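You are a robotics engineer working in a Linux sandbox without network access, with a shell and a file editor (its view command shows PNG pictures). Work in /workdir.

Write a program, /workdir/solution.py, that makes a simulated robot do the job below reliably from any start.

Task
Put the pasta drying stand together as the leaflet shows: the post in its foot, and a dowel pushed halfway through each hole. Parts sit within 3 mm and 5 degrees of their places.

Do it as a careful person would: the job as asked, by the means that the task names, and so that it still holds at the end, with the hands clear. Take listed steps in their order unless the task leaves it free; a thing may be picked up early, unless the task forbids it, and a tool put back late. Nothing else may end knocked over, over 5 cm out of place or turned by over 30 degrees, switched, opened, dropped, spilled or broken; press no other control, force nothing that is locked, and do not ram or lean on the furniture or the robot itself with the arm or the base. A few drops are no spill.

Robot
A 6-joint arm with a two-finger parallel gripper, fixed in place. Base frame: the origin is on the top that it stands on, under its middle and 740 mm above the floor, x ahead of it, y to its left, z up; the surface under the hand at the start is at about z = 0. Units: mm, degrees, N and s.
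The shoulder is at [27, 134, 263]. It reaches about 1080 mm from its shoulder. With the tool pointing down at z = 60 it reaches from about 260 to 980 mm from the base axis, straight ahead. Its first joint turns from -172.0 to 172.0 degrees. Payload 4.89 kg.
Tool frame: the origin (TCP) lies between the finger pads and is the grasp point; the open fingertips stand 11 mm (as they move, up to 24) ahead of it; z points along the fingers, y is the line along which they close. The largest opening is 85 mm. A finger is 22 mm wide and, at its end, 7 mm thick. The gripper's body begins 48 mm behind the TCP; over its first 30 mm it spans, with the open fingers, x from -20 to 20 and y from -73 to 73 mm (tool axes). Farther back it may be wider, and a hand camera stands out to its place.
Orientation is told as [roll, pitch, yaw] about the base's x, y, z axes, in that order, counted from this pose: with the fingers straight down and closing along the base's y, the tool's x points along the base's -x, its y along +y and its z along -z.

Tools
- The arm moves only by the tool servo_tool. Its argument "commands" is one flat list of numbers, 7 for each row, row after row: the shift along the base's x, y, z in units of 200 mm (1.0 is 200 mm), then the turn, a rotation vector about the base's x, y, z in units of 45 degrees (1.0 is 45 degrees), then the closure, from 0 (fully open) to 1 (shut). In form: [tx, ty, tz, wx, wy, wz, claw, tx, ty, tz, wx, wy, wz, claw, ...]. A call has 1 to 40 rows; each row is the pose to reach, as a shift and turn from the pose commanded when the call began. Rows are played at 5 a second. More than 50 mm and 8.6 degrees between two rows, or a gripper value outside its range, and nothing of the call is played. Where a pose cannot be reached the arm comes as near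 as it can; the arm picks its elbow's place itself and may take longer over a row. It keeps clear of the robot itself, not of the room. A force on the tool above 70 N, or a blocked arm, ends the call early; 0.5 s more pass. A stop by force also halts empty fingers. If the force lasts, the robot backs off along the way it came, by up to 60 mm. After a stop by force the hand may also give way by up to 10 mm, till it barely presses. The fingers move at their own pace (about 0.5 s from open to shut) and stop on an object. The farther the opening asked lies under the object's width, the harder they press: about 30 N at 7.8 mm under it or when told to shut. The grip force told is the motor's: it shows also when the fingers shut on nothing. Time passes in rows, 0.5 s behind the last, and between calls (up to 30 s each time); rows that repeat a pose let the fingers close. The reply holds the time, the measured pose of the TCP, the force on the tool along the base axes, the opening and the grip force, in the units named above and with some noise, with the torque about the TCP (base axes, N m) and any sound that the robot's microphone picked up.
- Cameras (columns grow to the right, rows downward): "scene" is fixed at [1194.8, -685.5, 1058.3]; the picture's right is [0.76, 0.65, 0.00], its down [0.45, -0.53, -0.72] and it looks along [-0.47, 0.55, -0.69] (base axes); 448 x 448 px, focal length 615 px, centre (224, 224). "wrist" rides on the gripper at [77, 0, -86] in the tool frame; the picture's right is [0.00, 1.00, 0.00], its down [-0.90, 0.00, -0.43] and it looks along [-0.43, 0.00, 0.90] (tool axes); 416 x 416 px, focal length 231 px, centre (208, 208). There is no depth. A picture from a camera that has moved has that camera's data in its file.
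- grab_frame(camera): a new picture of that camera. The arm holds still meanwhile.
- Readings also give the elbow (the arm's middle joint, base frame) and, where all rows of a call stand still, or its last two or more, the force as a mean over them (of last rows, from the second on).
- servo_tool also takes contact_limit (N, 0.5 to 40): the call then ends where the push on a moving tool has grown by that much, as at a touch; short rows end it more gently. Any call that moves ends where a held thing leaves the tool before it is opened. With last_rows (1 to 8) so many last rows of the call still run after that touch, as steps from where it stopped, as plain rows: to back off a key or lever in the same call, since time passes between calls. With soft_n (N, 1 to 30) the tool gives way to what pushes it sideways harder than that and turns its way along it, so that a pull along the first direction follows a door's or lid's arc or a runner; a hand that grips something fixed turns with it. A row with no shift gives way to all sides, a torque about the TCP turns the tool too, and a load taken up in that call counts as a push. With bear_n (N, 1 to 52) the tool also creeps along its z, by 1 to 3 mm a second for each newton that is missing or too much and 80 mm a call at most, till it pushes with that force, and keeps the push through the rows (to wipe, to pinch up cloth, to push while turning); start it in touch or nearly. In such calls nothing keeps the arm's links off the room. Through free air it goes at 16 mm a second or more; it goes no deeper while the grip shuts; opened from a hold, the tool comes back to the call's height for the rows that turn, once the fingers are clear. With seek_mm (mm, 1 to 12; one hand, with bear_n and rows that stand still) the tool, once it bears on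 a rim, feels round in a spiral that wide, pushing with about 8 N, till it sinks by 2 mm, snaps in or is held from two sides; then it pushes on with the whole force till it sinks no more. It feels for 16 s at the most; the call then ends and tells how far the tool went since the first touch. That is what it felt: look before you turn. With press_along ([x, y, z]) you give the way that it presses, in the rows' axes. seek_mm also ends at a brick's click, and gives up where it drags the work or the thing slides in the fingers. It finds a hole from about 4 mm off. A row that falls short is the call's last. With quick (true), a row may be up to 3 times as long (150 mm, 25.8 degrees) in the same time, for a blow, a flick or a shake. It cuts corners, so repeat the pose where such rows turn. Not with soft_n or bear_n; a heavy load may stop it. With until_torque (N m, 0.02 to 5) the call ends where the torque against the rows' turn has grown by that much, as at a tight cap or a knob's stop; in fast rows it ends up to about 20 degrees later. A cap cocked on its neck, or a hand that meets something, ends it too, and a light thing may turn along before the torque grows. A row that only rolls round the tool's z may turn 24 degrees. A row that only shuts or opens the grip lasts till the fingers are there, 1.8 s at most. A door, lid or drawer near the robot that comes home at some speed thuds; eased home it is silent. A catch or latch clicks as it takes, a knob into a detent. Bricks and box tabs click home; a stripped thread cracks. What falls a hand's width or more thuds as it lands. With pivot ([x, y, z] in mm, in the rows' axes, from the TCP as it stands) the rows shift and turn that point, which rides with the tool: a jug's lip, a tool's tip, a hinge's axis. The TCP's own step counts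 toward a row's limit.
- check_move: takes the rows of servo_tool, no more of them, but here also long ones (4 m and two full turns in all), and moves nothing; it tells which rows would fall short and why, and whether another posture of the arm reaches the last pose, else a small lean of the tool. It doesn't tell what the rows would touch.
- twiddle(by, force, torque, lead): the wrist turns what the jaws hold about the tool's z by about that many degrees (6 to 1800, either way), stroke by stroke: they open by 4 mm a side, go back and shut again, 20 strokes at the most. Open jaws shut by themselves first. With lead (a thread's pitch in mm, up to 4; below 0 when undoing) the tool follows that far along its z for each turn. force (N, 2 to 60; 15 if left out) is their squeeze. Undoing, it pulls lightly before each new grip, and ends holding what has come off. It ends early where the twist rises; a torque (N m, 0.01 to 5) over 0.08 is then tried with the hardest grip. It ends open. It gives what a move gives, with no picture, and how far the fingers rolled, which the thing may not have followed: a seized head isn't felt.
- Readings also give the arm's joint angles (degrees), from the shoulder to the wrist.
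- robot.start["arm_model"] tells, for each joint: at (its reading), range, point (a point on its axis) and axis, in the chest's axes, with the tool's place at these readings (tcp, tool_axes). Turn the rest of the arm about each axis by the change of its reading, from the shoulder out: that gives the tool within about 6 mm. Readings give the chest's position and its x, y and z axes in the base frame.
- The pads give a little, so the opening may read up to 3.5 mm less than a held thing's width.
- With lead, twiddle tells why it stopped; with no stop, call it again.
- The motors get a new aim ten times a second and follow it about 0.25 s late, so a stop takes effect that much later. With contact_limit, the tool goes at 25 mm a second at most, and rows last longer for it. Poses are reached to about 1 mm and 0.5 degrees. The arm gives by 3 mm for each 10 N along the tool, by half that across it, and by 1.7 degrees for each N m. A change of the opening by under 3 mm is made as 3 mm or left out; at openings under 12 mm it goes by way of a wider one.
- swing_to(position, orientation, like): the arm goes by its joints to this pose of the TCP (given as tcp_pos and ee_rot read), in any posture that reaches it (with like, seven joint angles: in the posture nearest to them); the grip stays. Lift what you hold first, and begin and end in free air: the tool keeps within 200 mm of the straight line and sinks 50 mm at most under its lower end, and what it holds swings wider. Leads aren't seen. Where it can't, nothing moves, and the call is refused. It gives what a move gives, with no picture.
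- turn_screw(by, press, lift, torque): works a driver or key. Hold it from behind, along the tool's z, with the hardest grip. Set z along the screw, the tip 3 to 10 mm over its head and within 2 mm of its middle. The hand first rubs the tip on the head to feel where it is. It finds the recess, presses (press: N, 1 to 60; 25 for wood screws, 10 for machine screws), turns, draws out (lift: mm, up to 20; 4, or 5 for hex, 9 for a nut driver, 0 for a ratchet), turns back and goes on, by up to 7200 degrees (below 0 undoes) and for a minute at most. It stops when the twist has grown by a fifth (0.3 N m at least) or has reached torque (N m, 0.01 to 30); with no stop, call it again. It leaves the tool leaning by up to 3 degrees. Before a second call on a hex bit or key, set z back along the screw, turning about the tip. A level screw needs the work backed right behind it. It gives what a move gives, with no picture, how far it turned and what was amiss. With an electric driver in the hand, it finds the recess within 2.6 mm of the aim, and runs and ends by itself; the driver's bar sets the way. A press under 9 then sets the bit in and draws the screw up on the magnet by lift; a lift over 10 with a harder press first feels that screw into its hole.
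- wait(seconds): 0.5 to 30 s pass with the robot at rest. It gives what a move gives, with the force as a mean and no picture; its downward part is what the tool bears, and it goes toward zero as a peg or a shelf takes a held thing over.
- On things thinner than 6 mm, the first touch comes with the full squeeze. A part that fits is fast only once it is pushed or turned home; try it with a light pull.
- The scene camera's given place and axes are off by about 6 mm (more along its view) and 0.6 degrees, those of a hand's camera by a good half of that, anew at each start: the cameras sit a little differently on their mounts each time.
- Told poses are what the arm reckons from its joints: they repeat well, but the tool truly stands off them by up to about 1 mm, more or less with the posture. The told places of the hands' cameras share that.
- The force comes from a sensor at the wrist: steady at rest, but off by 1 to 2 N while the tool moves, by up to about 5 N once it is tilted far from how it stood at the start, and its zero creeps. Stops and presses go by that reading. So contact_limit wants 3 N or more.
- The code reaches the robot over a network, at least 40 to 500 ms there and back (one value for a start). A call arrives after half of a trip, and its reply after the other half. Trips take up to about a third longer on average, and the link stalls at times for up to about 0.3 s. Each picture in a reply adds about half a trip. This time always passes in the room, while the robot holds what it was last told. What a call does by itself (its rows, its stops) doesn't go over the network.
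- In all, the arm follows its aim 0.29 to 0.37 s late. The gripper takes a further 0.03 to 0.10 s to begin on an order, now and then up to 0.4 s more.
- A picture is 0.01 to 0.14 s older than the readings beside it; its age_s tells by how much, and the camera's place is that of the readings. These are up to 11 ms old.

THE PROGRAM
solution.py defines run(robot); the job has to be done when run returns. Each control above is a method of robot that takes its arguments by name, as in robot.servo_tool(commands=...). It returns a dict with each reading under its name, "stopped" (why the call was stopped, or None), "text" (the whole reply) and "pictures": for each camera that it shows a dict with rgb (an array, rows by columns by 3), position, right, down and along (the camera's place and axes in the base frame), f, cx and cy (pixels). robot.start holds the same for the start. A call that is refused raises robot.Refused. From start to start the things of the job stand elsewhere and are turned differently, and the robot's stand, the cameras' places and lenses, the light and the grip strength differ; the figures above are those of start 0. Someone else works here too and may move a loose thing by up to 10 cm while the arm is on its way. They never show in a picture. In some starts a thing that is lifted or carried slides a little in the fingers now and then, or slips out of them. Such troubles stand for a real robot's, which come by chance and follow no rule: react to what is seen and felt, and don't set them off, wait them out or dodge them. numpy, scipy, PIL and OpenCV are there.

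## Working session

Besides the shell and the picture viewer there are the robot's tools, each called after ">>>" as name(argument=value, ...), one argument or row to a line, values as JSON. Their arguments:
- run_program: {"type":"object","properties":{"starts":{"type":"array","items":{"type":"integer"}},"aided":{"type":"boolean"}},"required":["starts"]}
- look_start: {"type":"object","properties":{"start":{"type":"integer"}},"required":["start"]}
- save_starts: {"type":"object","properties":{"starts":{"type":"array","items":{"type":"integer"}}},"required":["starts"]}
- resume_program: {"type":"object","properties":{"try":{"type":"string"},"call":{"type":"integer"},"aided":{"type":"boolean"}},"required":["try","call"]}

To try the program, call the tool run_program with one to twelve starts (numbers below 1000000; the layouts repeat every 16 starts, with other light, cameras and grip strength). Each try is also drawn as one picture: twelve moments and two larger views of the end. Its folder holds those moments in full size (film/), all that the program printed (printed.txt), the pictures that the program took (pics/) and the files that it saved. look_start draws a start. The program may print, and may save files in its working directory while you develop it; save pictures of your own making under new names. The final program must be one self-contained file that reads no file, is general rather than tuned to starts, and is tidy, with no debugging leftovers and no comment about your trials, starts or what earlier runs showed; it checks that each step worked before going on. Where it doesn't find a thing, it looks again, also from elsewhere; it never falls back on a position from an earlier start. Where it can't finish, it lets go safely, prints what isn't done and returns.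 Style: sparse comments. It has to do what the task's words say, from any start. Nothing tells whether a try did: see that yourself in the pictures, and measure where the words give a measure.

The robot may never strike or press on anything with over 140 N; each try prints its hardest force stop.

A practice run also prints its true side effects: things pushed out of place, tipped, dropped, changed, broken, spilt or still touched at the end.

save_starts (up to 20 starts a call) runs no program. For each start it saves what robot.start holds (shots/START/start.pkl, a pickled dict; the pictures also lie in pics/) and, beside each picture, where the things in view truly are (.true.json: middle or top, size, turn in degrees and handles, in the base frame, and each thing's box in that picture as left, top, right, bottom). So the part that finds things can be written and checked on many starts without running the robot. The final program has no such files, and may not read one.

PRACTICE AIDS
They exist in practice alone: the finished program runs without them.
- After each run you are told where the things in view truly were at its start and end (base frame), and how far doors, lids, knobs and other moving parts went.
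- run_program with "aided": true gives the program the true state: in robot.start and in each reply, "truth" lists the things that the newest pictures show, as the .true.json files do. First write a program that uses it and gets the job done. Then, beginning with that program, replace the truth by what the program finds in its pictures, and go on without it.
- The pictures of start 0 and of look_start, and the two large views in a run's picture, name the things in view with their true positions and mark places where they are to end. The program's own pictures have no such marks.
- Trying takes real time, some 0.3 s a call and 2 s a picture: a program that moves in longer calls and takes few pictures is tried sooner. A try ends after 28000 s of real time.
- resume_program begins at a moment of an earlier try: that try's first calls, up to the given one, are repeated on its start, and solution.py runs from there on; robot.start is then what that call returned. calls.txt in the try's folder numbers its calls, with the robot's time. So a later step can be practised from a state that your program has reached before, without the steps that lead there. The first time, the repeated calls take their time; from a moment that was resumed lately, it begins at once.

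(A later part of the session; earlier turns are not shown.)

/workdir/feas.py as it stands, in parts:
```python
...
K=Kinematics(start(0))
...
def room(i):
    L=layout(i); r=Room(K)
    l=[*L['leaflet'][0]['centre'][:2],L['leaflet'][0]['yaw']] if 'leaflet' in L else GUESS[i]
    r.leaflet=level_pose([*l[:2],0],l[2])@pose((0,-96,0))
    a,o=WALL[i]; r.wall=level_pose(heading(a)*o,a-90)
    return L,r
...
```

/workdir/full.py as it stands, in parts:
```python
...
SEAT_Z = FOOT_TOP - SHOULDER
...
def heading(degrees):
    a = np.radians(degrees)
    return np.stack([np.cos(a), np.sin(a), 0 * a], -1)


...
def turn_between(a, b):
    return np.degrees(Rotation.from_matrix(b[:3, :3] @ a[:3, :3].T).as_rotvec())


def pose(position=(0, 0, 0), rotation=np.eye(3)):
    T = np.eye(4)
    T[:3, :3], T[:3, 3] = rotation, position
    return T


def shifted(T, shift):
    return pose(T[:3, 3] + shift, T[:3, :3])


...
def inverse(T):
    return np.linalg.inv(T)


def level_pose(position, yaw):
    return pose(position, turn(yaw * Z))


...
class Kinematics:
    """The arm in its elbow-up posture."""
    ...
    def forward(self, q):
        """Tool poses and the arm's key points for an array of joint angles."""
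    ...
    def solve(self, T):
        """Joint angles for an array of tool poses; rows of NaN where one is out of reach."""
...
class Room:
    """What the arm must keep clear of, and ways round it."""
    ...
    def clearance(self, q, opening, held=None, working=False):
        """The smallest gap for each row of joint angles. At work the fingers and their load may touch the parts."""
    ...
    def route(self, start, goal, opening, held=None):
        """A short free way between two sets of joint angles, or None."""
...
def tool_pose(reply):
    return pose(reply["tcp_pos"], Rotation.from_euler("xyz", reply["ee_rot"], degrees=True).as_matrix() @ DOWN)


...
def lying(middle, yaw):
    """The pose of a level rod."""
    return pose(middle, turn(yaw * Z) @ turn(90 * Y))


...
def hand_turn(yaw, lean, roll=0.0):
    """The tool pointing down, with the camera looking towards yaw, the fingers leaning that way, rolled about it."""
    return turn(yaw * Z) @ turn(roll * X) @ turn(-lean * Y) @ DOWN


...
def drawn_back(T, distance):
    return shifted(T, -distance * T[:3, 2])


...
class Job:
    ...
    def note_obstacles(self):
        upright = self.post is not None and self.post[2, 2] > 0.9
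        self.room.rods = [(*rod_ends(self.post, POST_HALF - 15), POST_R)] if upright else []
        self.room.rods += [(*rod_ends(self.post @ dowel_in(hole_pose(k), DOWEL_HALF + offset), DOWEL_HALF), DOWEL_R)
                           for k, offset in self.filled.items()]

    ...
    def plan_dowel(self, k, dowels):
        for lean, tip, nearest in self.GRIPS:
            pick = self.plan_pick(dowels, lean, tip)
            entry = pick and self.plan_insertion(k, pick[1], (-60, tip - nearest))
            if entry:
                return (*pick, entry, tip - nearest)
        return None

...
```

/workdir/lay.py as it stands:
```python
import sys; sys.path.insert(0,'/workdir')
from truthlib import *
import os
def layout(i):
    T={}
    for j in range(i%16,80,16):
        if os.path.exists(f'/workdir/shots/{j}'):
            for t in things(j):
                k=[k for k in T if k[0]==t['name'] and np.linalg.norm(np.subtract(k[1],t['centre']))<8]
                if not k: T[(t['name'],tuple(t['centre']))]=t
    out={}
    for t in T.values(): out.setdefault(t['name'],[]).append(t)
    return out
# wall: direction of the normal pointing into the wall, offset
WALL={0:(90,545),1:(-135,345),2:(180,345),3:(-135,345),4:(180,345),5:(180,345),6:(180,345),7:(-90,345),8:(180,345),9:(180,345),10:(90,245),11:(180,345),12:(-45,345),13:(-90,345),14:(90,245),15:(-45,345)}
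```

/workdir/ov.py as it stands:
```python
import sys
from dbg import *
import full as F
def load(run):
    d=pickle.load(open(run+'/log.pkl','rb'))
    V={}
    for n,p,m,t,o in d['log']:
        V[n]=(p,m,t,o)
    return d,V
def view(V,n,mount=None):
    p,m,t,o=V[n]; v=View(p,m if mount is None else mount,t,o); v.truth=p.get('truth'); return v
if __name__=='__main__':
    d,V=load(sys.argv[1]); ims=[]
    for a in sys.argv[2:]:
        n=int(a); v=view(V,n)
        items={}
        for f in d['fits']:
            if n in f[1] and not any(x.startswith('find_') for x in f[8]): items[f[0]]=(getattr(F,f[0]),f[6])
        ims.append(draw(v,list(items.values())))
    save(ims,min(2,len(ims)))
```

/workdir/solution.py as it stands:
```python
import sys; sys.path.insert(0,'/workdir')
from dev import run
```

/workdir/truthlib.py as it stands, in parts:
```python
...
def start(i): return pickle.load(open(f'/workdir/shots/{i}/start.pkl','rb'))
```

View /workdir/runs/021_start48/film.png

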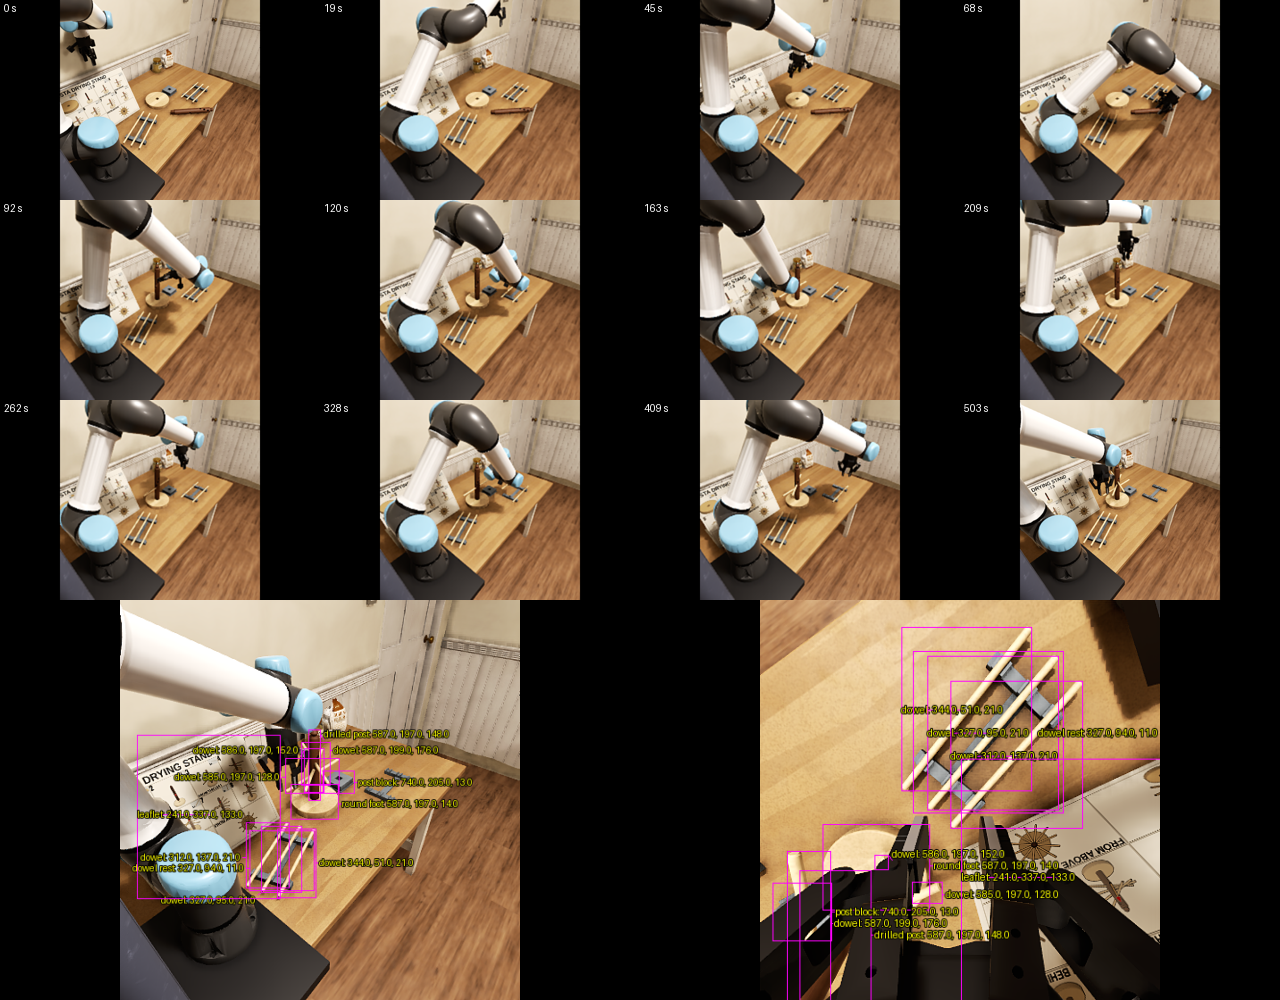

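```bash
cd /workdir; grep '#137\|#152' runs/021_start48/out.txt | cut -c150-; python ov.py runs/021_start48 64 70 170 203; cp view/a.png view/b.png; python ov.py runs/021_start48 89 101 190 223
```

```text
9.1, 71.2, -53.1]', "out of reach, approached as far as the arm can: row 20 (row 20: the arm would meet the robot's body; short by 12.0 mm and 1.0 degrees)"]

0.6, 71.8, -52.1]', "out of reach, approached as far as the arm can: row 18 (row 18: the arm would meet the robot's body; short by 13.0 mm and 1.0 degrees)"]
```

View /workdir/view/b.png

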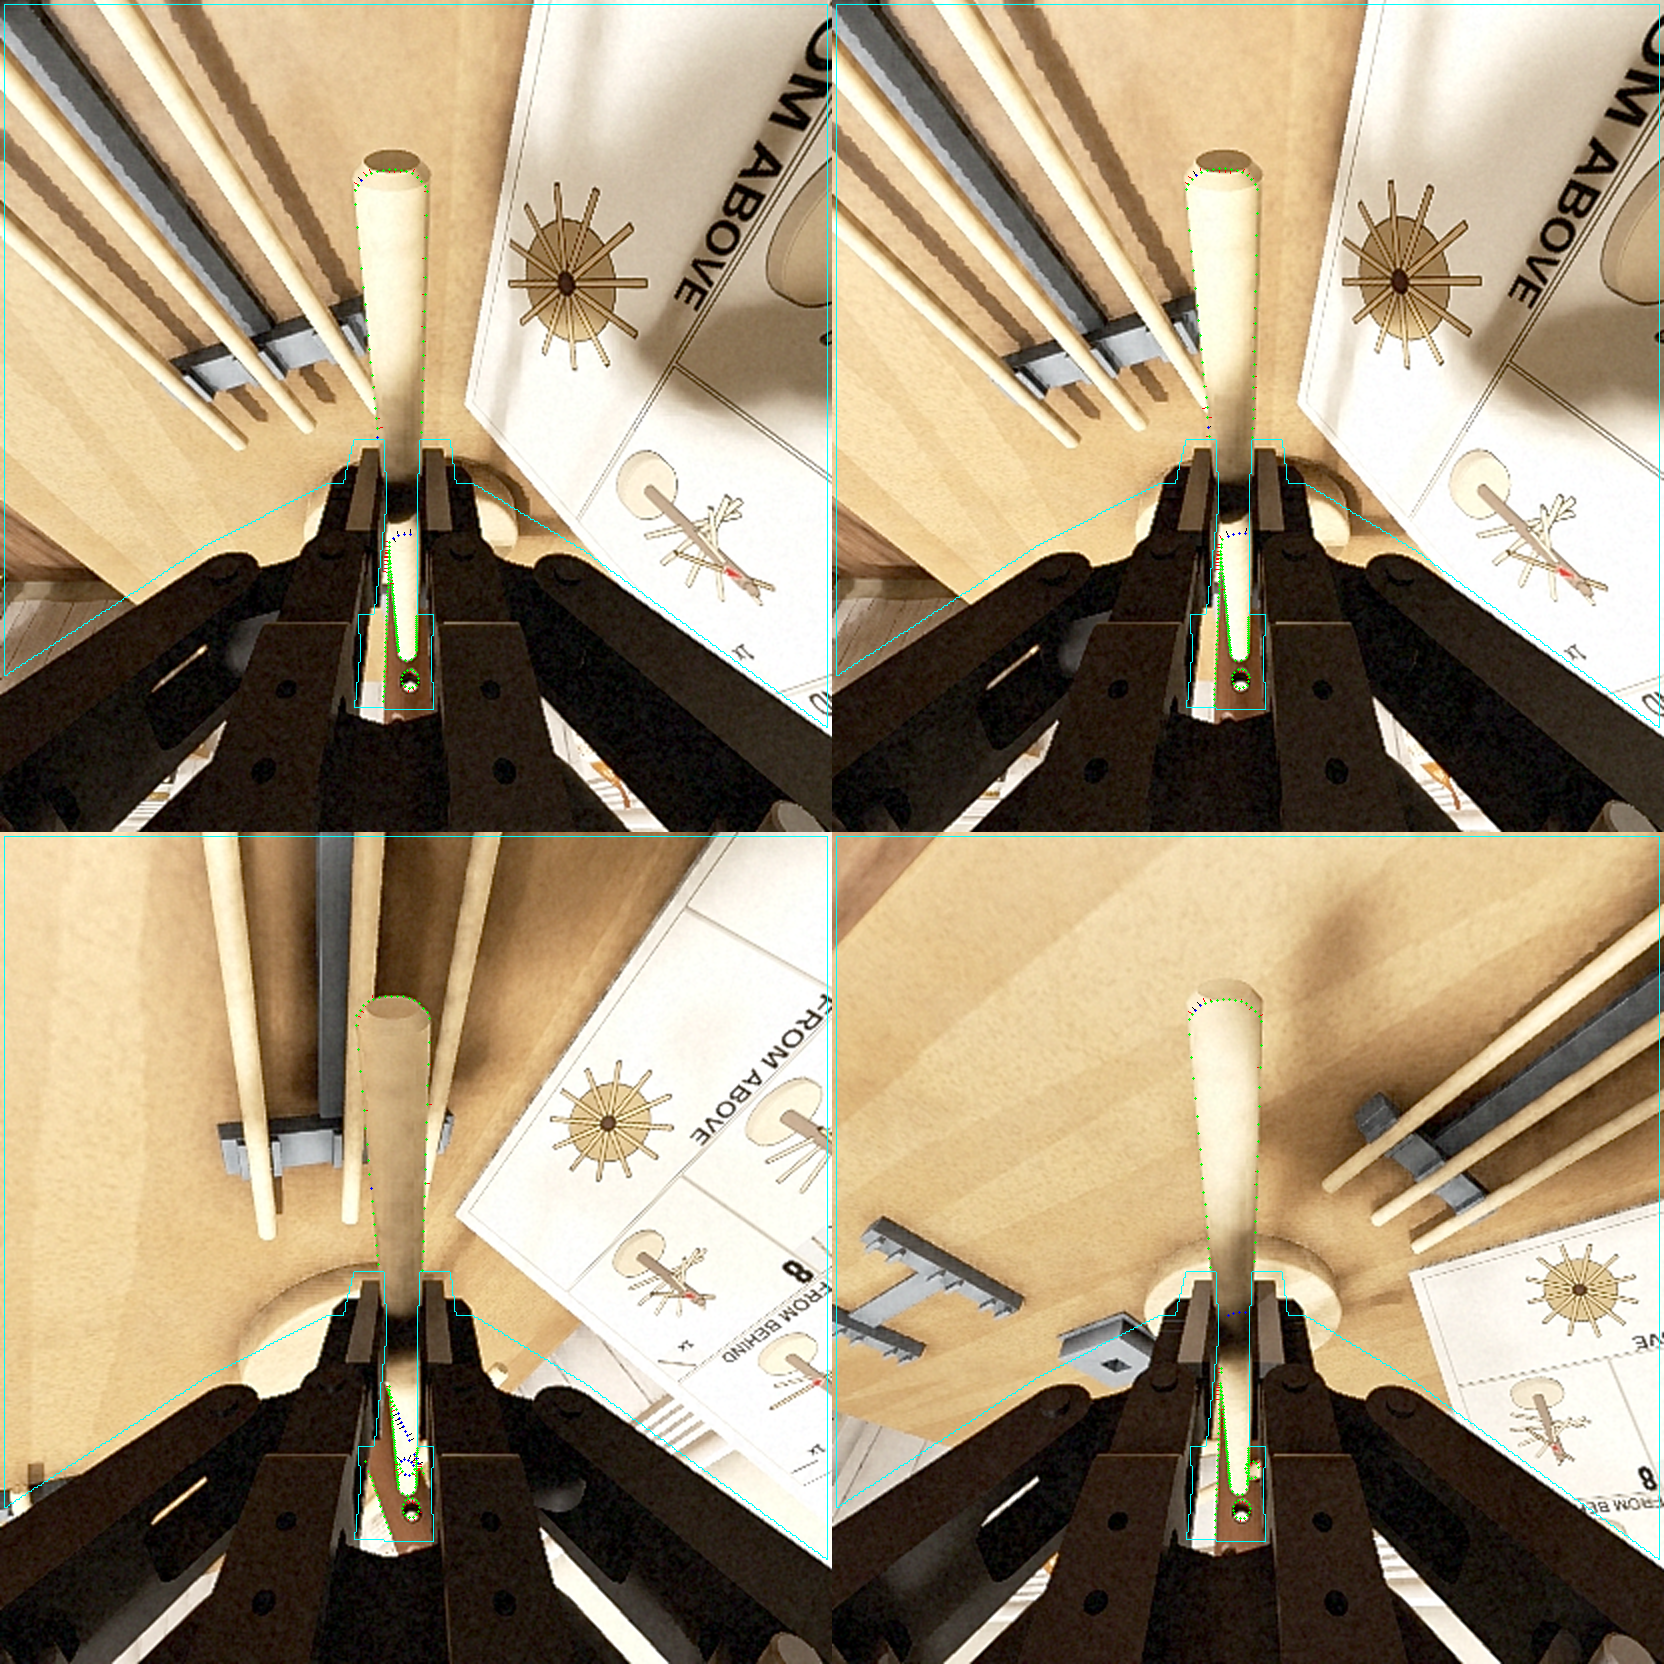

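View /workdir/view/a.png

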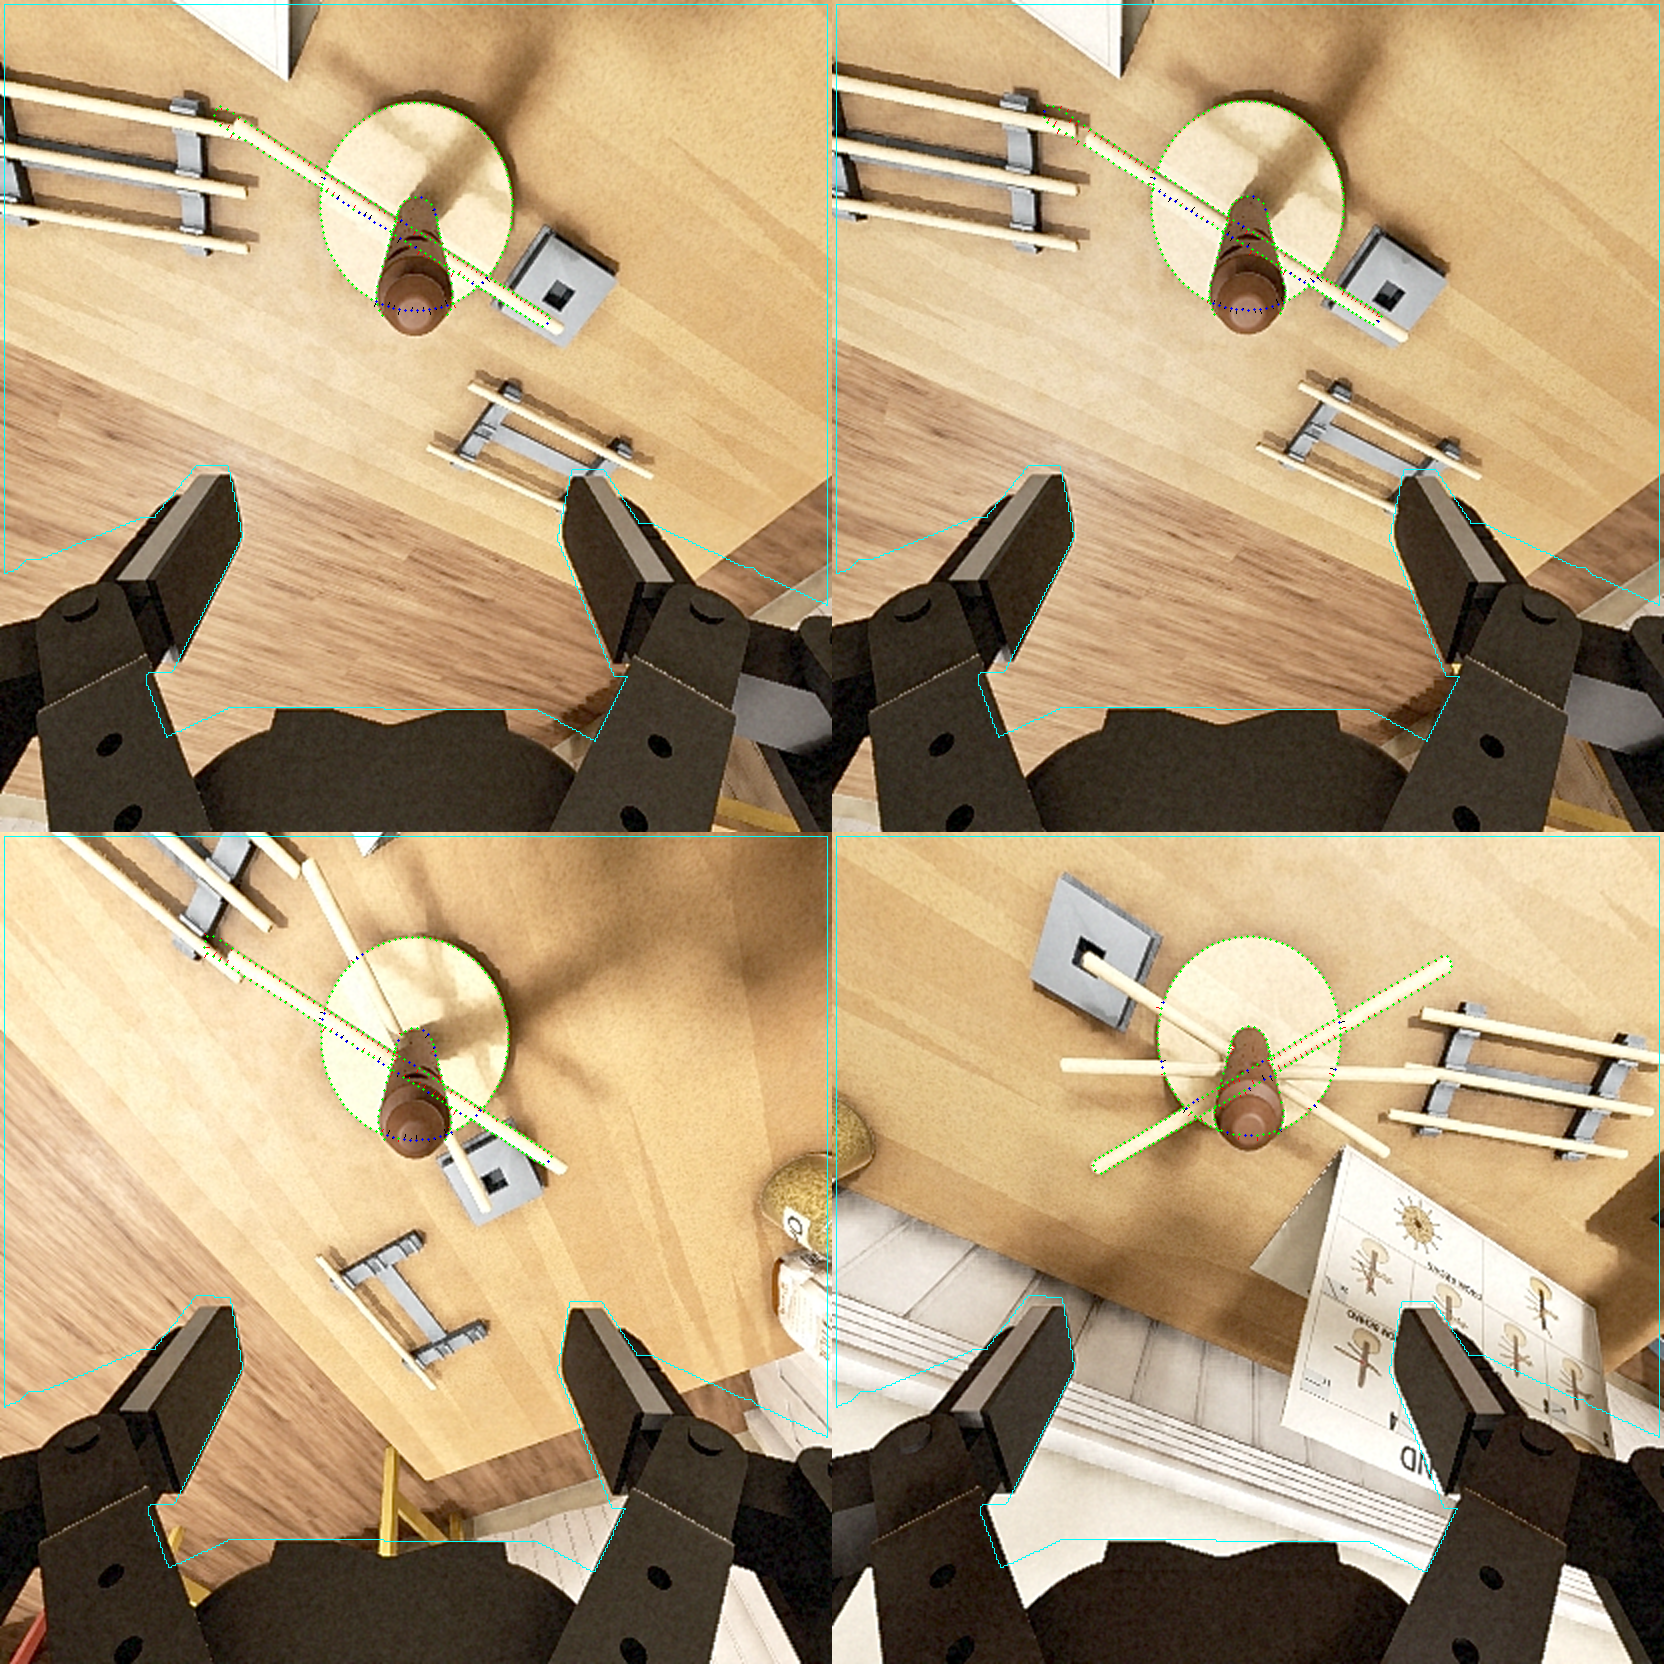

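```bash
cd /workdir; cat feas.py | head -60; ls shots/0; cat truthlib.py
```

```text
from lay import *
from full import *
np.set_printoptions(precision=0,suppress=True,linewidth=220)
K=Kinematics(start(0))
GUESS={1:(309,-639,138),5:(-125,-767,69),6:(-245,-850,92),7:(820,-242,180),8:(-215,-640,90)}
def room(i):
    L=layout(i); r=Room(K)
    l=[*L['leaflet'][0]['centre'][:2],L['leaflet'][0]['yaw']] if 'leaflet' in L else GUESS[i]
    r.leaflet=level_pose([*l[:2],0],l[2])@pose((0,-96,0))
    a,o=WALL[i]; r.wall=level_pose(heading(a)*o,a-90)
    return L,r
def grip(point,az,lean,roll=0,ahead=15):
    R=turn(az*Z)@turn(roll*X)@turn(-lean*Y)@DOWN
    return pose(point-ahead*R[:,2],R)
def rodpose(c,az): return pose(c,turn(az*Z)@turn(90*Y))
if __name__=='__main__':
  for i in range(16):
    L,r=room(i); f=L['round foot'][0]; c=np.array([*f['centre'][:2],0.])
    print('L',i,'r',np.hypot(c[0]-60,c[1]).round())
    for lean,Lg,near in((25,178,48),(20,145,55),(12,105,70)):
        r.rods=[(c,c+275*Z,17)]
        out=[]
        for k in range(6):
            res=[]
            for h in(127,247):
              best='  -  '
              for roll in (0,12,-12,24,-24):
                for az in (f['yaw']+30*k,f['yaw']+30*k+180):
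                  u=heading(az)
                  T0=grip(c+h*Z-u*(Lg+70),az,lean,roll)
                  held=rod_spheres(inverse(T0)@rodpose(c+h*Z-u*200,az),130,5)
                  r0=r.work_clearance([T0,grip(c+h*Z-u*max(near,Lg-130),az,lean,roll)],10,held)
                  if r0>12 and best=='  -  ': best='%2d:%2d'%(abs(roll),r0)
              res.append(best)
            out.append('/'.join(res))
        r.rods=[]; o2=[]
        for d in L['dowel']:
            best='-'
            for roll in (0,8,-8,16,-16):
              for sg in(0,180):
                az=d['yaw']+sg; cc=np.array(d['centre'],float); T=grip(cc-(Lg-130)*heading(az),az,lean,roll)
                if r.work_clearance([shifted(T,70*Z),T],32)>12 and best=='-': best=str(abs(roll))
            o2.append(best)
        print('  ',lean,'  '.join(out),'   picks',*o2)
pics
start.pkl
import json,pickle,numpy as np
def things(i):
    out={}
    for c in('scene','wrist'):
        for t in json.load(open(f'/workdir/shots/{i}/pics/000_{c}.true.json'))['things']: out[(t['name'],tuple(t['centre']))]=t
    return list(out.values())
def start(i): return pickle.load(open(f'/workdir/shots/{i}/start.pkl','rb'))
```

```bash
cd /workdir; cat > t_route.py <<'EOF'
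from feas import *
from types import SimpleNamespace
np.set_printoptions(precision=1,suppress=True,linewidth=220)
def job(i,filled=()):
    L,r=room(i); J=Job(SimpleNamespace(start=start(i))); J.room=J.arm.room=r; r.ceiling=r.CLUTTER
    f=L['round foot'][0]; J.foot=level_pose([*f['centre'][:2],0],f['yaw']); J.post=shifted(J.foot,SEAT_Z*Z); J.filled={k:0 for k in filled}; J.seated=True
    J.loose=[lying(np.array(d['centre'],float),d['yaw']) for d in L['dowel']]
    J.note_obstacles(); return J
if __name__=='__main__':
    J=job(0,range(3)); r=J.room
    D=[d for d in J.loose if d[0,3]<500]
    dowel,held,lift,_,_=J.plan_dowel(3,D); g=dowel@inverse(held); print(g[:3,3],g[:3,2])
    for b in (0,55,100,150):
        q=K.solve(drawn_back(g,b)); print(b,q,r.clearance(q,30),r.clearance(q,30,working=True))
    q=K.solve(drawn_back(g,55))[0]
    print(r.route(J.arm.joints,q,30) is not None)
EOF
python t_route.py; tail -5 runs/021_start48/calls.txt | cut -c1-200
```

```text
[395.1  69.6  34.6] [-0.4 -0.1 -0.9]
0 [[ -4.   23.9 132.2 133.   99.9 158.1]] [-24.5] [17.5]
55 [[ -2.7  18.3 127.3 122.3  99.4 159.2]] [4.2] [19.2]
100 [[ -1.8  15.  122.5 114.1  99.  160. ]] [-25.6] [-10.6]
150 [[ -0.9  12.7 116.6 105.7  98.7 160.9]] [21.2] [36.2]
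True
241 497.0 s servo_tool
242 498.8 s servo_tool
243 500.6 s servo_tool
244 500.7 s grab_frame
245 503.1 s servo_tool
```

```bash
cd /workdir; cat runs/019_start50/solution.py; head -c 1500 runs/019_start50/printed.txt; ls runs/019_start50
```

```text
import sys; sys.path.insert(0,'/workdir')
from full import *
import pickle,re
def run(robot):
    st=pickle.load(open('/workdir/shots/2/start.pkl','rb'))
    K=Kinematics(st); G=tool_pose(robot.start); out=[]
    def rows(Ts): return [float(v) for T in Ts for v in np.r_[(T[:3,3]-G[:3,3])/200,turn_between(G,T)/45,0]]
    for q2 in range(-25,61,5):
      for q3 in (50,70,90,110,130):
        q=np.array([[q1,q2,q3,q2+q3,90,60] for q1 in np.arange(-100,-140,-1.)])
        T=K.forward(q)[0]
        if T[0,2,3]<20 or T[0,2,3]>620: continue
        try:
            t=robot.check_move(commands=rows(T))['text']; m=re.search(r'\(row (\d+): ([^;]*);',t)
            out.append((q2,q3,-99-int(m[1]) if m else None,m[2] if m else t))
        except robot.Refused as e: print(q2,q3,'refused',e)
    pickle.dump(out,open('lim.pkl','wb'))
calls.txt
film
film.png
lim.pkl
printed.txt
solution.py
```

```bash
cd /workdir; cp solution.py stub.py; cat > solution.py <<'EOF'
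import sys; sys.path.insert(0,'/workdir')
from full import *
import pickle,re
def run(robot):
    K=Kinematics(robot.start); G=tool_pose(robot.start); out=[]; R=Room(K); R.ceiling=R.CLUTTER; rnd=np.random.default_rng(1)
    q0=np.delete(robot.start['joint angles'],2)
    def rows(Ts): return [float(v) for T in Ts for v in np.r_[(T[:3,3]-G[:3,3])/200,turn_between(G,T)/45,0]]
    while len(out)<500:
        r=rnd.uniform(150,480); az=rnd.uniform(-60,150); p=r*heading(az)+[27,0,rnd.uniform(25,330)]
        T=pose(p,hand_turn(rnd.uniform(0,360),rnd.uniform(-30,55),rnd.uniform(-25,25)))
        q=K.solve(T)[0]; c=R.clearance(q,10,working=True)[0]
        if c<0 or (c>45 and q[2]<145 and 35<q[4]<145 and -10<q[3]<170) or abs(q[5]-q0[5])>150: continue
        qs=np.linspace(q0,q,30)[1:]
        if R.clearance(qs,10,working=True).min()<c-1 or qs[:,2].max()>max(q[2],q0[2]): continue
        try:
            t=robot.check_move(commands=rows(K.forward(qs)[0]))['text']; m=re.search(r'\(row (\d+): ([^;]*);',t)
            out.append((qs[int(m[1])-1] if m else q,c,m[2] if m else None,t))
        except robot.Refused as e: print('refused',e)
    pickle.dump(out,open('lim.pkl','wb'))
EOF
```

```text
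(no output)
```

>>> run_program(
  starts=[48],
  aided=true,
)

```text
start 48: the program ran to its end; ended at 57 s after 500 calls; force stops 0; side effects: none; picture: runs/022_start48/film.png
truly, at the start (base frame, mm): round foot middle [587.0, 197.0, 14.0], turned 179.0 degrees; drilled post middle [648.0, -54.0, 17.0], turned 46.0 degrees; dowel middle [344.0, 51.0, 21.0], turned 20.0 degrees; dowel middle [327.0, 95.0, 21.0], turned 20.0 degrees; dowel middle [312.0, 137.0, 21.0], turned 20.0 degrees; dowel middle [851.0, -8.0, 21.0], turned 1.0 degrees; dowel middle [850.0, 39.0, 21.0], turned 1.0 degrees; dowel middle [850.0, 84.0, 21.0], turned 1.0 degrees; leaflet middle [241.0, 337.0, 133.0], turned -2.0 degrees
truly, at the end (base frame, mm): round foot middle [587.0, 197.0, 14.0], turned 179.0 degrees; drilled post middle [648.0, -54.0, 17.0], turned 46.0 degrees; dowel middle [344.0, 51.0, 21.0], turned 20.0 degrees; dowel middle [327.0, 95.0, 21.0], turned 20.0 degrees; dowel middle [312.0, 137.0, 21.0], turned 20.0 degrees; dowel middle [851.0, -8.0, 21.0], turned 1.0 degrees; dowel middle [850.0, 39.0, 21.0], turned 1.0 degrees; dowel middle [850.0, 84.0, 21.0], turned 1.0 degrees; leaflet middle [241.0, 337.0, 133.0], turned -2.0 degrees
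```

```bash
cd /workdir; cp stub.py solution.py; python - <<'EOF'
import pickle,numpy as np,collections
from feas import *
o=pickle.load(open('runs/022_start48/lim.pkl','rb'))
print(collections.Counter(x[2] for x in o))
R=Room(K); R.ceiling=36
bad=[x for x in o if x[2]]
for q,c,m,t in sorted(bad,key=lambda x:x[0][2]): print(q,R.clearance(q,10,working=True),K.forward(q)[0][0,:3,3],m[:25],t[t.find('short by'):][:30])
ok=np.array([x[0] for x in o if not x[2]]); print(np.sort(ok[:,2])[-20:]); print(ok.min(0),ok.max(0))
EOF
```

```text
Counter({None: 376, "the arm would meet the robot's body": 93, 'joint 6 at its end (1 is at the shoulder)': 31})
[127.  21.  87.  76.  98. 141.] [15.] [-309.  330.  279.] the arm would meet the ro short by 9.0 mm and 1.0 degree
[127.  17.  91.  72.  94. 143.] [12.] [-296.  279.  297.] the arm would meet the ro short by 9.0 mm and 1.0 degree
[127.  36.  98.  94.  98. 146.] [23.] [-295.  302.   86.] the arm would meet the ro short by 22.0 mm and 2.0 degre
[126.  14.  99.  91.  81. 101.] [11.] [-359.  276.  264.] the arm would meet the ro short by 7.0 mm and 0.0 degree
[128.  15. 102. 100. 110.  79.] [10.] [-282.  360.  252.] the arm would meet the ro short by 12.0 mm and 1.0 degre
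[121.  22. 104. 105. 104. -56.] [25.] [-257.  371.  171.] joint 6 at its end (1 is  short by 11.0 mm and 123.0 deg
[127.  15. 106. 106. 106.  -0.] [11.] [-281.  341.  221.] the arm would meet the ro short by 10.0 mm and 2.0 degre
[128.  15. 110. 108. 119. 144.] [9.] [-241.  355.  220.] the arm would meet the ro short by 18.0 mm and 2.0 degre
[127.  25. 111. 118.  98. -31.] [17.] [-302.  316.  105.] the arm would meet the ro short by 11.0 mm and 3.0 degre
[129.  16. 112.  89. 107. 122.] [9.] [-218.  242.  188.] the arm would meet the ro short by 21.0 mm and 3.0 degre
[127.  11. 112. 104.  98.  74.] [9.] [-279.  278.  209.] the arm would meet the ro short by 20.0 mm and 2.0 degre
[127.  20. 114. 127. 119.  54.] [14.] [-254.  387.  164.] the arm would meet the ro short by 11.0 mm and 1.0 degre
[121.   4. 116. 114.  84. -60.] [13.] [-304.  298.  240.] the arm would meet the ro short by 18.0 mm and 269.0 deg
[126.  16. 117. 108. 130.  95.] [13.] [-169.  345.  188.] the arm would meet the ro short by 3.0 mm and 1.0 degree
[127.  16. 118. 114. 119. 120.] [11.] [-210.  324.  167.] the arm would meet the ro short by 9.0 mm and 1.0 degree
[126.   7. 120. 133.  97. -39.] [9.] [-309.  339.  222.] the arm would meet the ro short by 19.0 mm and 5.0 degre
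[120.   1. 121. 122. 110. -52.] [4.] [-200.  357.  255.] the arm would meet the ro short by 17.0 mm and 6.0 degre
[128.  28. 121. 134.  94.   7.] [17.] [-301.  271.   44.] the arm would meet the ro short by 24.0 mm and 4.0 degre
[128.  16. 122. 109. 130. 118.] [10.] [-153.  314.  174.] the arm would meet the ro short by 9.0 mm and 2.0 degree
[-56.  22. 124. 118.  98. 132.] [77.] [ 343. -239.   71.] joint 6 at its end (1 is  short by 6.0 mm and 60.0 degre
[126.  31. 125. 153. 118. -21.] [23.] [-226.  365.   51.] the arm would meet the ro short by 6.0 mm and 2.0 degree
[111.   6. 125. 135.  74. -72.] [32.] [-290.  350.  198.] joint 6 at its end (1 is  short by 10.0 mm and 115.0 deg
[ 58. -16. 126.  71.  98. 151.] [4.] [ 70. 207. 290.] the arm would meet the ro short by 6.0 mm and 1.0 degree
[127.  17. 126. 107. 119. 147.] [12.] [-144.  243.  125.] the arm would meet the ro short by 6.0 mm and 1.0 degree
[118.   1. 126. 130.  94. -30.] [8.] [-244.  327.  215.] the arm would meet the ro short by 8.0 mm and 2.0 degree
[122.   3. 127. 119. 104.   4.] [10.] [-204.  274.  182.] the arm would meet the ro short by 4.0 mm and 1.0 degree
[-39. -29. 127.  77.  83. 142.] [87.] [312.   8. 319.] joint 6 at its end (1 is  short by 3.0 mm and 47.0 degre
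[-53.  11. 127.  97. 106. 135.] [87.] [ 273. -171.  148.] joint 6 at its end (1 is  short by 6.0 mm and 64.0 degre
[127.  19. 127. 162. 112.  47.] [14.] [-279.  388.  154.] the arm would meet the ro short by 6.0 mm and 1.0 degree
[125.   7. 128. 100. 128. 134.] [9.] [-103.  255.  193.] the arm would meet the ro short by 8.0 mm and 2.0 degree
[127.  25. 128. 138. 140. 126.] [16.] [-150.  360.  123.] the arm would meet the ro short by 12.0 mm and 2.0 degre
[127.  40. 130. 188. 133.  84.] [25.] [-217.  411.   64.] the arm would meet the ro short by 22.0 mm and 2.0 degre
[127.  16. 132. 144. 127. 115.] [11.] [-181.  335.  140.] the arm would meet the ro short by 9.0 mm and 1.0 degree
[105.  -3. 132. 119. 101. -79.] [8.] [-113.  307.  191.] the arm would meet the ro short by 10.0 mm and 222.0 deg
[127.  12. 132. 117. 115. 142.] [9.] [-152.  226.  122.] the arm would meet the ro short by 14.0 mm and 2.0 degre
[-66. -23. 133.  94.  90. 121.] [87.] [ 277. -156.  260.] joint 6 at its end (1 is  short by 6.0 mm and 69.0 degre
[113.  -2. 134. 150.  95. 145.] [0.] [-220.  369.  232.] the arm would meet the ro short by 22.0 mm and 2.0 degre
[123.   5. 135. 159. 120.  31.] [10.] [-201.  375.  227.] the arm would meet the ro short by 5.0 mm and 1.0 degree
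[112.  20. 135. 160.  81. -74.] [43.] [-259.  338.   75.] joint 6 at its end (1 is  short by 10.0 mm and 111.0 deg
[ 94.  26. 135. 175.  97. -90.] [75.] [-78. 461.  64.] joint 6 at its end (1 is  short by 5.0 mm and 89.0 degre
[125.  43. 136. 213. 106.  46.] [31.] [-287.  379.   44.] the arm would meet the ro short by 8.0 mm and 1.0 degree
[117.   6. 136. 160.  81. -65.] [21.] [-298.  329.  183.] joint 6 at its end (1 is  short by 10.0 mm and 115.0 deg
[-46.  -2. 136. 116.  80. 139.] [87.] [386. -82. 158.] joint 6 at its end (1 is  short by 4.0 mm and 47.0 degre
[-49.   9. 136. 164.  89. 135.] [87.] [ 467. -256.  161.] joint 6 at its end (1 is  short by 6.0 mm and 45.0 degre
[-50.   3. 137.  92.  98. 135.] [71.] [243. -63. 152.] the arm would meet the ro short by 10.0 mm and 207.0 deg
[126.  10. 137. 161. 128.  38.] [10.] [-181.  358.  194.] the arm would meet the ro short by 11.0 mm and 2.0 degre
[-46. -26. 137. 102.  97. 139.] [87.] [ 300. -103.  252.] joint 6 at its end (1 is  short by 4.0 mm and 49.0 degre
[127.  19. 137. 140. 125.  90.] [13.] [-137.  274.   89.] the arm would meet the ro short by 6.0 mm and 1.0 degree
[-73. -40. 138.  76.  89. -87.] [31.] [225. -72. 274.] the arm would meet the ro short by 13.0 mm and 2.0 degre
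[-52.   8. 138. 133.  79. 128.] [87.] [ 402. -144.  105.] joint 6 at its end (1 is  short by 6.0 mm and 57.0 degre
[-45.  10. 139. 163.  97. 137.] [87.] [ 444. -234.  142.] joint 6 at its end (1 is  short by 6.0 mm and 44.0 degre
[127.  22. 139. 154. 121. 148.] [14.] [-167.  285.   71.] the arm would meet the ro short by 11.0 mm and 1.0 degre
[-50.  -5. 139. 104.  99. 134.] [87.] [ 272. -101.  159.] joint 6 at its end (1 is  short by 5.0 mm and 63.0 degre
[-15. -54. 139.  80.  99. -60.] [45.] [206.  59. 300.] the arm would meet the ro short by 3.0 mm and 0.0 degree
[128.  31. 139. 172. 118.  74.] [18.] [-195.  296.   32.] the arm would meet the ro short by 21.0 mm and 2.0 degre
[-39. -10. 139.  98. 114. 149.] [87.] [238. -98. 190.] the arm would meet the ro short by 10.0 mm and 174.0 deg
[-39.  -8. 140.  84. 109. 155.] [55.] [195. -37. 194.] the arm would meet the ro short by 11.0 mm and 250.0 deg
[126.  32. 140. 185. 106. 128.] [22.] [-248.  305.   33.] the arm would meet the ro short by 11.0 mm and 1.0 degre
[-44. -42. 141.  82.  92.  98.] [38.] [243.   0. 260.] the arm would meet the ro short by 10.0 mm and 4.0 degre
[128.  19. 141. 153. 140. 107.] [11.] [-116.  305.  126.] the arm would meet the ro short by 14.0 mm and 3.0 degre
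[-37.  -4. 141. 158.  88. 144.] [87.] [ 478. -134.  208.] joint 6 at its end (1 is  short by 4.0 mm and 36.0 degre
[117.  -1. 141. 157.  96. -55.] [4.] [-220.  314.  180.] the arm would meet the ro short by 19.0 mm and 5.0 degre
[-52. -14. 142. 121.  72. 134.] [87.] [400. -90. 199.] joint 6 at its end (1 is  short by 4.0 mm and 47.0 degre
[-55. -35. 142. 102.  74. 131.] [87.] [346. -58. 255.] joint 6 at its end (1 is  short by 3.0 mm and 50.0 degre
[-63.  -9. 143. 116.  91. 122.] [87.] [ 284. -155.  150.] joint 6 at its end (1 is  short by 6.0 mm and 68.0 degre
[129.  15. 143. 162. 111.  18.] [9.] [-213.  263.   94.] the arm would meet the ro short by 21.0 mm and 4.0 degre
[114.  24. 143. 184.  92. -68.] [42.] [-228.  342.   70.] joint 6 at its end (1 is  short by 8.0 mm and 110.0 degr
[-51. -15. 143. 123. 103. 138.] [87.] [ 297. -164.  188.] joint 6 at its end (1 is  short by 5.0 mm and 48.0 degre
[115.  14. 144. 161. 112. -68.] [30.] [-136.  315.   98.] joint 6 at its end (1 is  short by 7.0 mm and 103.0 degr
[-90. -38. 144.  86. 112.  97.] [36.] [ 105. -133.  246.] the arm would meet the ro short by 13.0 mm and 263.0 deg
[-60.  21. 144. 146. 114. 129.] [37.] [ 229. -222.   40.] the arm would meet the ro short by 18.0 mm and 251.0 deg
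[-53. -11. 144. 150.  87. 132.] [87.] [ 400. -206.  206.] joint 6 at its end (1 is  short by 5.0 mm and 48.0 degre
[-49.   1. 145. 121.  95. 138.] [87.] [289. -95. 105.] the arm would meet the ro short by 11.0 mm and 195.0 deg
[111.  38. 145. 206.  65. -66.] [39.] [-315.  309.   47.] the arm would meet the ro short by 21.0 mm and 258.0 deg
[127.  18. 145. 158. 108.  93.] [12.] [-185.  225.   55.] the arm would meet the ro short by 10.0 mm and 1.0 degre
[-80. -34. 145. 104.  63. 103.] [87.] [ 335. -156.  247.] joint 6 at its end (1 is  short by 5.0 mm and 68.0 degre
[-48.  22. 145. 119. 106. 141.] [5.] [203. -57.  45.] the arm would meet the ro short by 13.0 mm and 268.0 deg
[119.  14. 145. 167. 100. -69.] [23.] [-202.  278.   84.] joint 6 at its end (1 is  short by 8.0 mm and 108.0 degr
[-101.  -49.  146.   97.   71.   85.] [53.] [ 237. -209.  269.] joint 6 at its end (1 is  short by 5.0 mm and 83.0 degre
[-35. -27. 146. 110.  72. 149.] [87.] [357.  50. 212.] joint 6 at its end (1 is  short by 3.0 mm and 34.0 degre
[112.  26. 147. 131. 132. 115.] [5.] [ 16. 189.  56.] the arm would meet the ro short by 6.0 mm and 1.0 degree
[ 54. -17. 147.  85.  71. 166.] [7.] [-60. 193. 186.] the arm would meet the ro short by 9.0 mm and 2.0 degree
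[-43.  -7. 147. 160.  92. 138.] [87.] [ 421. -166.  189.] joint 6 at its end (1 is  short by 4.0 mm and 41.0 degre
[ 98.  11. 148. 146.  68. -86.] [65.] [-201.  238.   75.] joint 6 at its end (1 is  short by 9.0 mm and 111.0 degr
[-24.  -7. 148. 120. 122. 166.] [83.] [260. -85. 153.] the arm would meet the ro short by 15.0 mm and 291.0 deg
[ 98.  56. 150. 252.  63.   4.] [2.] [-239.  371.   72.] the arm would meet the ro short by 5.0 mm and 1.0 degree
[101.  54. 150. 240.  81.  31.] [6.] [-188.  369.   23.] the arm would meet the ro short by 4.0 mm and 1.0 degree
[-42.   4. 150. 159.  58. 140.] [87.] [475. -25. 142.] joint 6 at its end (1 is  short by 4.0 mm and 36.0 degre
[-43. -46. 150.  90.  75. -69.] [19.] [276.  68. 209.] the arm would meet the ro short by 5.0 mm and 1.0 degree
[-38.  -8. 151. 143.  88. 149.] [87.] [366. -61. 128.] joint 6 at its end (1 is  short by 3.0 mm and 35.0 degre
[ 51. -17. 151. 109. 100. 152.] [4.] [ 81. 177. 141.] the arm would meet the ro short by 11.0 mm and 2.0 degre
[-13. -44. 151.  94. 129.  89.] [22.] [189. -47. 248.] the arm would meet the ro short by 18.0 mm and 4.0 degre
[-18. -51. 152.  86.  73. 142.] [0.] [211. 167. 209.] the arm would meet the ro short by 11.0 mm and 6.0 degre
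[ -6.  -3. 153. 105.  82. 164.] [2.] [155. 157. 109.] the arm would meet the ro short by 10.0 mm and 4.0 degre
[-57.  -3. 153. 122.  89. 127.] [81.] [258. -48.  87.] the arm would meet the ro short by 9.0 mm and 238.0 degr
[ -1. -39. 154. 101.  73.  63.] [23.] [190. 201. 177.] the arm would meet the ro short by 14.0 mm and 3.0 degre
[-67. -59. 155.  99. 116. -71.] [7.] [ 140. -113.  227.] the arm would meet the ro short by 13.0 mm and 1.0 degre
[ -3.  -9. 155. 115. 119. 112.] [9.] [187.   8. 124.] the arm would meet the ro short by 20.0 mm and 4.0 degre
[ 82.  12. 156. 138.  89.  50.] [1.] [-59. 157.  35.] the arm would meet the ro short by 20.0 mm and 1.0 degre
[ -1. -44. 156. 103.  97. -42.] [1.] [190. 102. 168.] the arm would meet the ro short by 4.0 mm and 0.0 degree
[-89. -48. 156. 103.  71. -85.] [28.] [ 274. -132.  188.] the arm would meet the ro short by 7.0 mm and 1.0 degree
[ -6. -37. 156. 107. 134.  94.] [27.] [203. -49. 219.] the arm would meet the ro short by 9.0 mm and 2.0 degree
[-88.   3. 157. 142.  81.  94.] [19.] [ 237. -179.   62.] the arm would meet the ro short by 9.0 mm and 204.0 degr
[-38. -16. 159. 141. 145.  99.] [58.] [ 185. -182.  215.] the arm would meet the ro short by 4.0 mm and 1.0 degree
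[-33.  -9. 159. 133. 101.  88.] [47.] [232.  -9.  84.] the arm would meet the ro short by 4.0 mm and 1.0 degree
[-83. -19. 159. 187.  73.  -5.] [86.] [ 305. -322.  277.] the arm would meet the ro short by 4.0 mm and 1.0 degree
[ 20. -21. 159. 126. 116. -80.] [15.] [200.  79. 133.] the arm would meet the ro short by 3.0 mm and 1.0 degree
[ 70. -11. 159. 187.  69. -36.] [27.] [-30. 398. 233.] the arm would meet the ro short by 3.0 mm and 1.0 degree
[-23. -53. 160. 110. 104. 109.] [24.] [229.  12. 180.] the arm would meet the ro short by 13.0 mm and 4.0 degre
[-25.  29. 160. 197. 142.  61.] [63.] [ 278. -167.  116.] the arm would meet the ro short by 7.0 mm and 1.0 degree
[-28. -22. 160. 120. 100.  61.] [33.] [218.  18. 111.] the arm would meet the ro short by 4.0 mm and 1.0 degree
[-36.   4. 160. 153. 104.  31.] [67.] [265. -53.  63.] the arm would meet the ro short by 3.0 mm and 0.0 degree
[-18. -39. 160. 110.  92. -59.] [15.] [213.  82. 135.] the arm would meet the ro short by 13.0 mm and 1.0 degre
[-52. -20. 160. 151. 111.  64.] [81.] [ 251. -165.  157.] the arm would meet the ro short by 8.0 mm and 2.0 degree
[ 85.   9. 160. 201. 107. 165.] [83.] [ 25. 349. 150.] the arm would meet the ro short by 9.0 mm and 2.0 degree
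[ 57. -14. 160. 174.  95.  21.] [25.] [137. 324. 179.] the arm would meet the ro short by 6.0 mm and 1.0 degree
[123.   6. 160. 185. 115.  78.] [11.] [-131.  235.  128.] the arm would meet the ro short by 10.0 mm and 1.0 degre
[-74.  -1. 161. 136.  64.   3.] [46.] [327. -63.  82.] the arm would meet the ro short by 7.0 mm and 3.0 degree
[-55.  -5. 161. 144.  68.   3.] [59.] [346. -17.  90.] the arm would meet the ro short by 9.0 mm and 2.0 degree
[-73.  12. 161. 163.  67. -99.] [53.] [ 337. -119.   53.] the arm would meet the ro short by 8.0 mm and 1.0 degree
[-65.  13. 161. 211. 111.   2.] [78.] [ 255. -299.  171.] the arm would meet the ro short by 24.0 mm and 3.0 degre
[ 74.  12. 162. 160. 108. 121.] [21.] [ 52. 187.  43.] the arm would meet the ro short by 16.0 mm and 2.0 degre
[ 76.  19. 162. 182.  89. -85.] [46.] [-19. 266.  33.] the arm would meet the ro short by 19.0 mm and 6.0 degre
[  7. -12. 162. 161.  57. -27.] [73.] [273. 294. 162.] the arm would meet the ro short by 9.0 mm and 2.0 degree
[158. 158. 158. 158. 158. 158. 158. 159. 159. 159. 159. 159. 159. 159. 159. 159. 159. 159. 160. 160.]
[-103.  -58.   86.   57.   39. -101.] [125.  52. 160. 246. 145. 171.]
```

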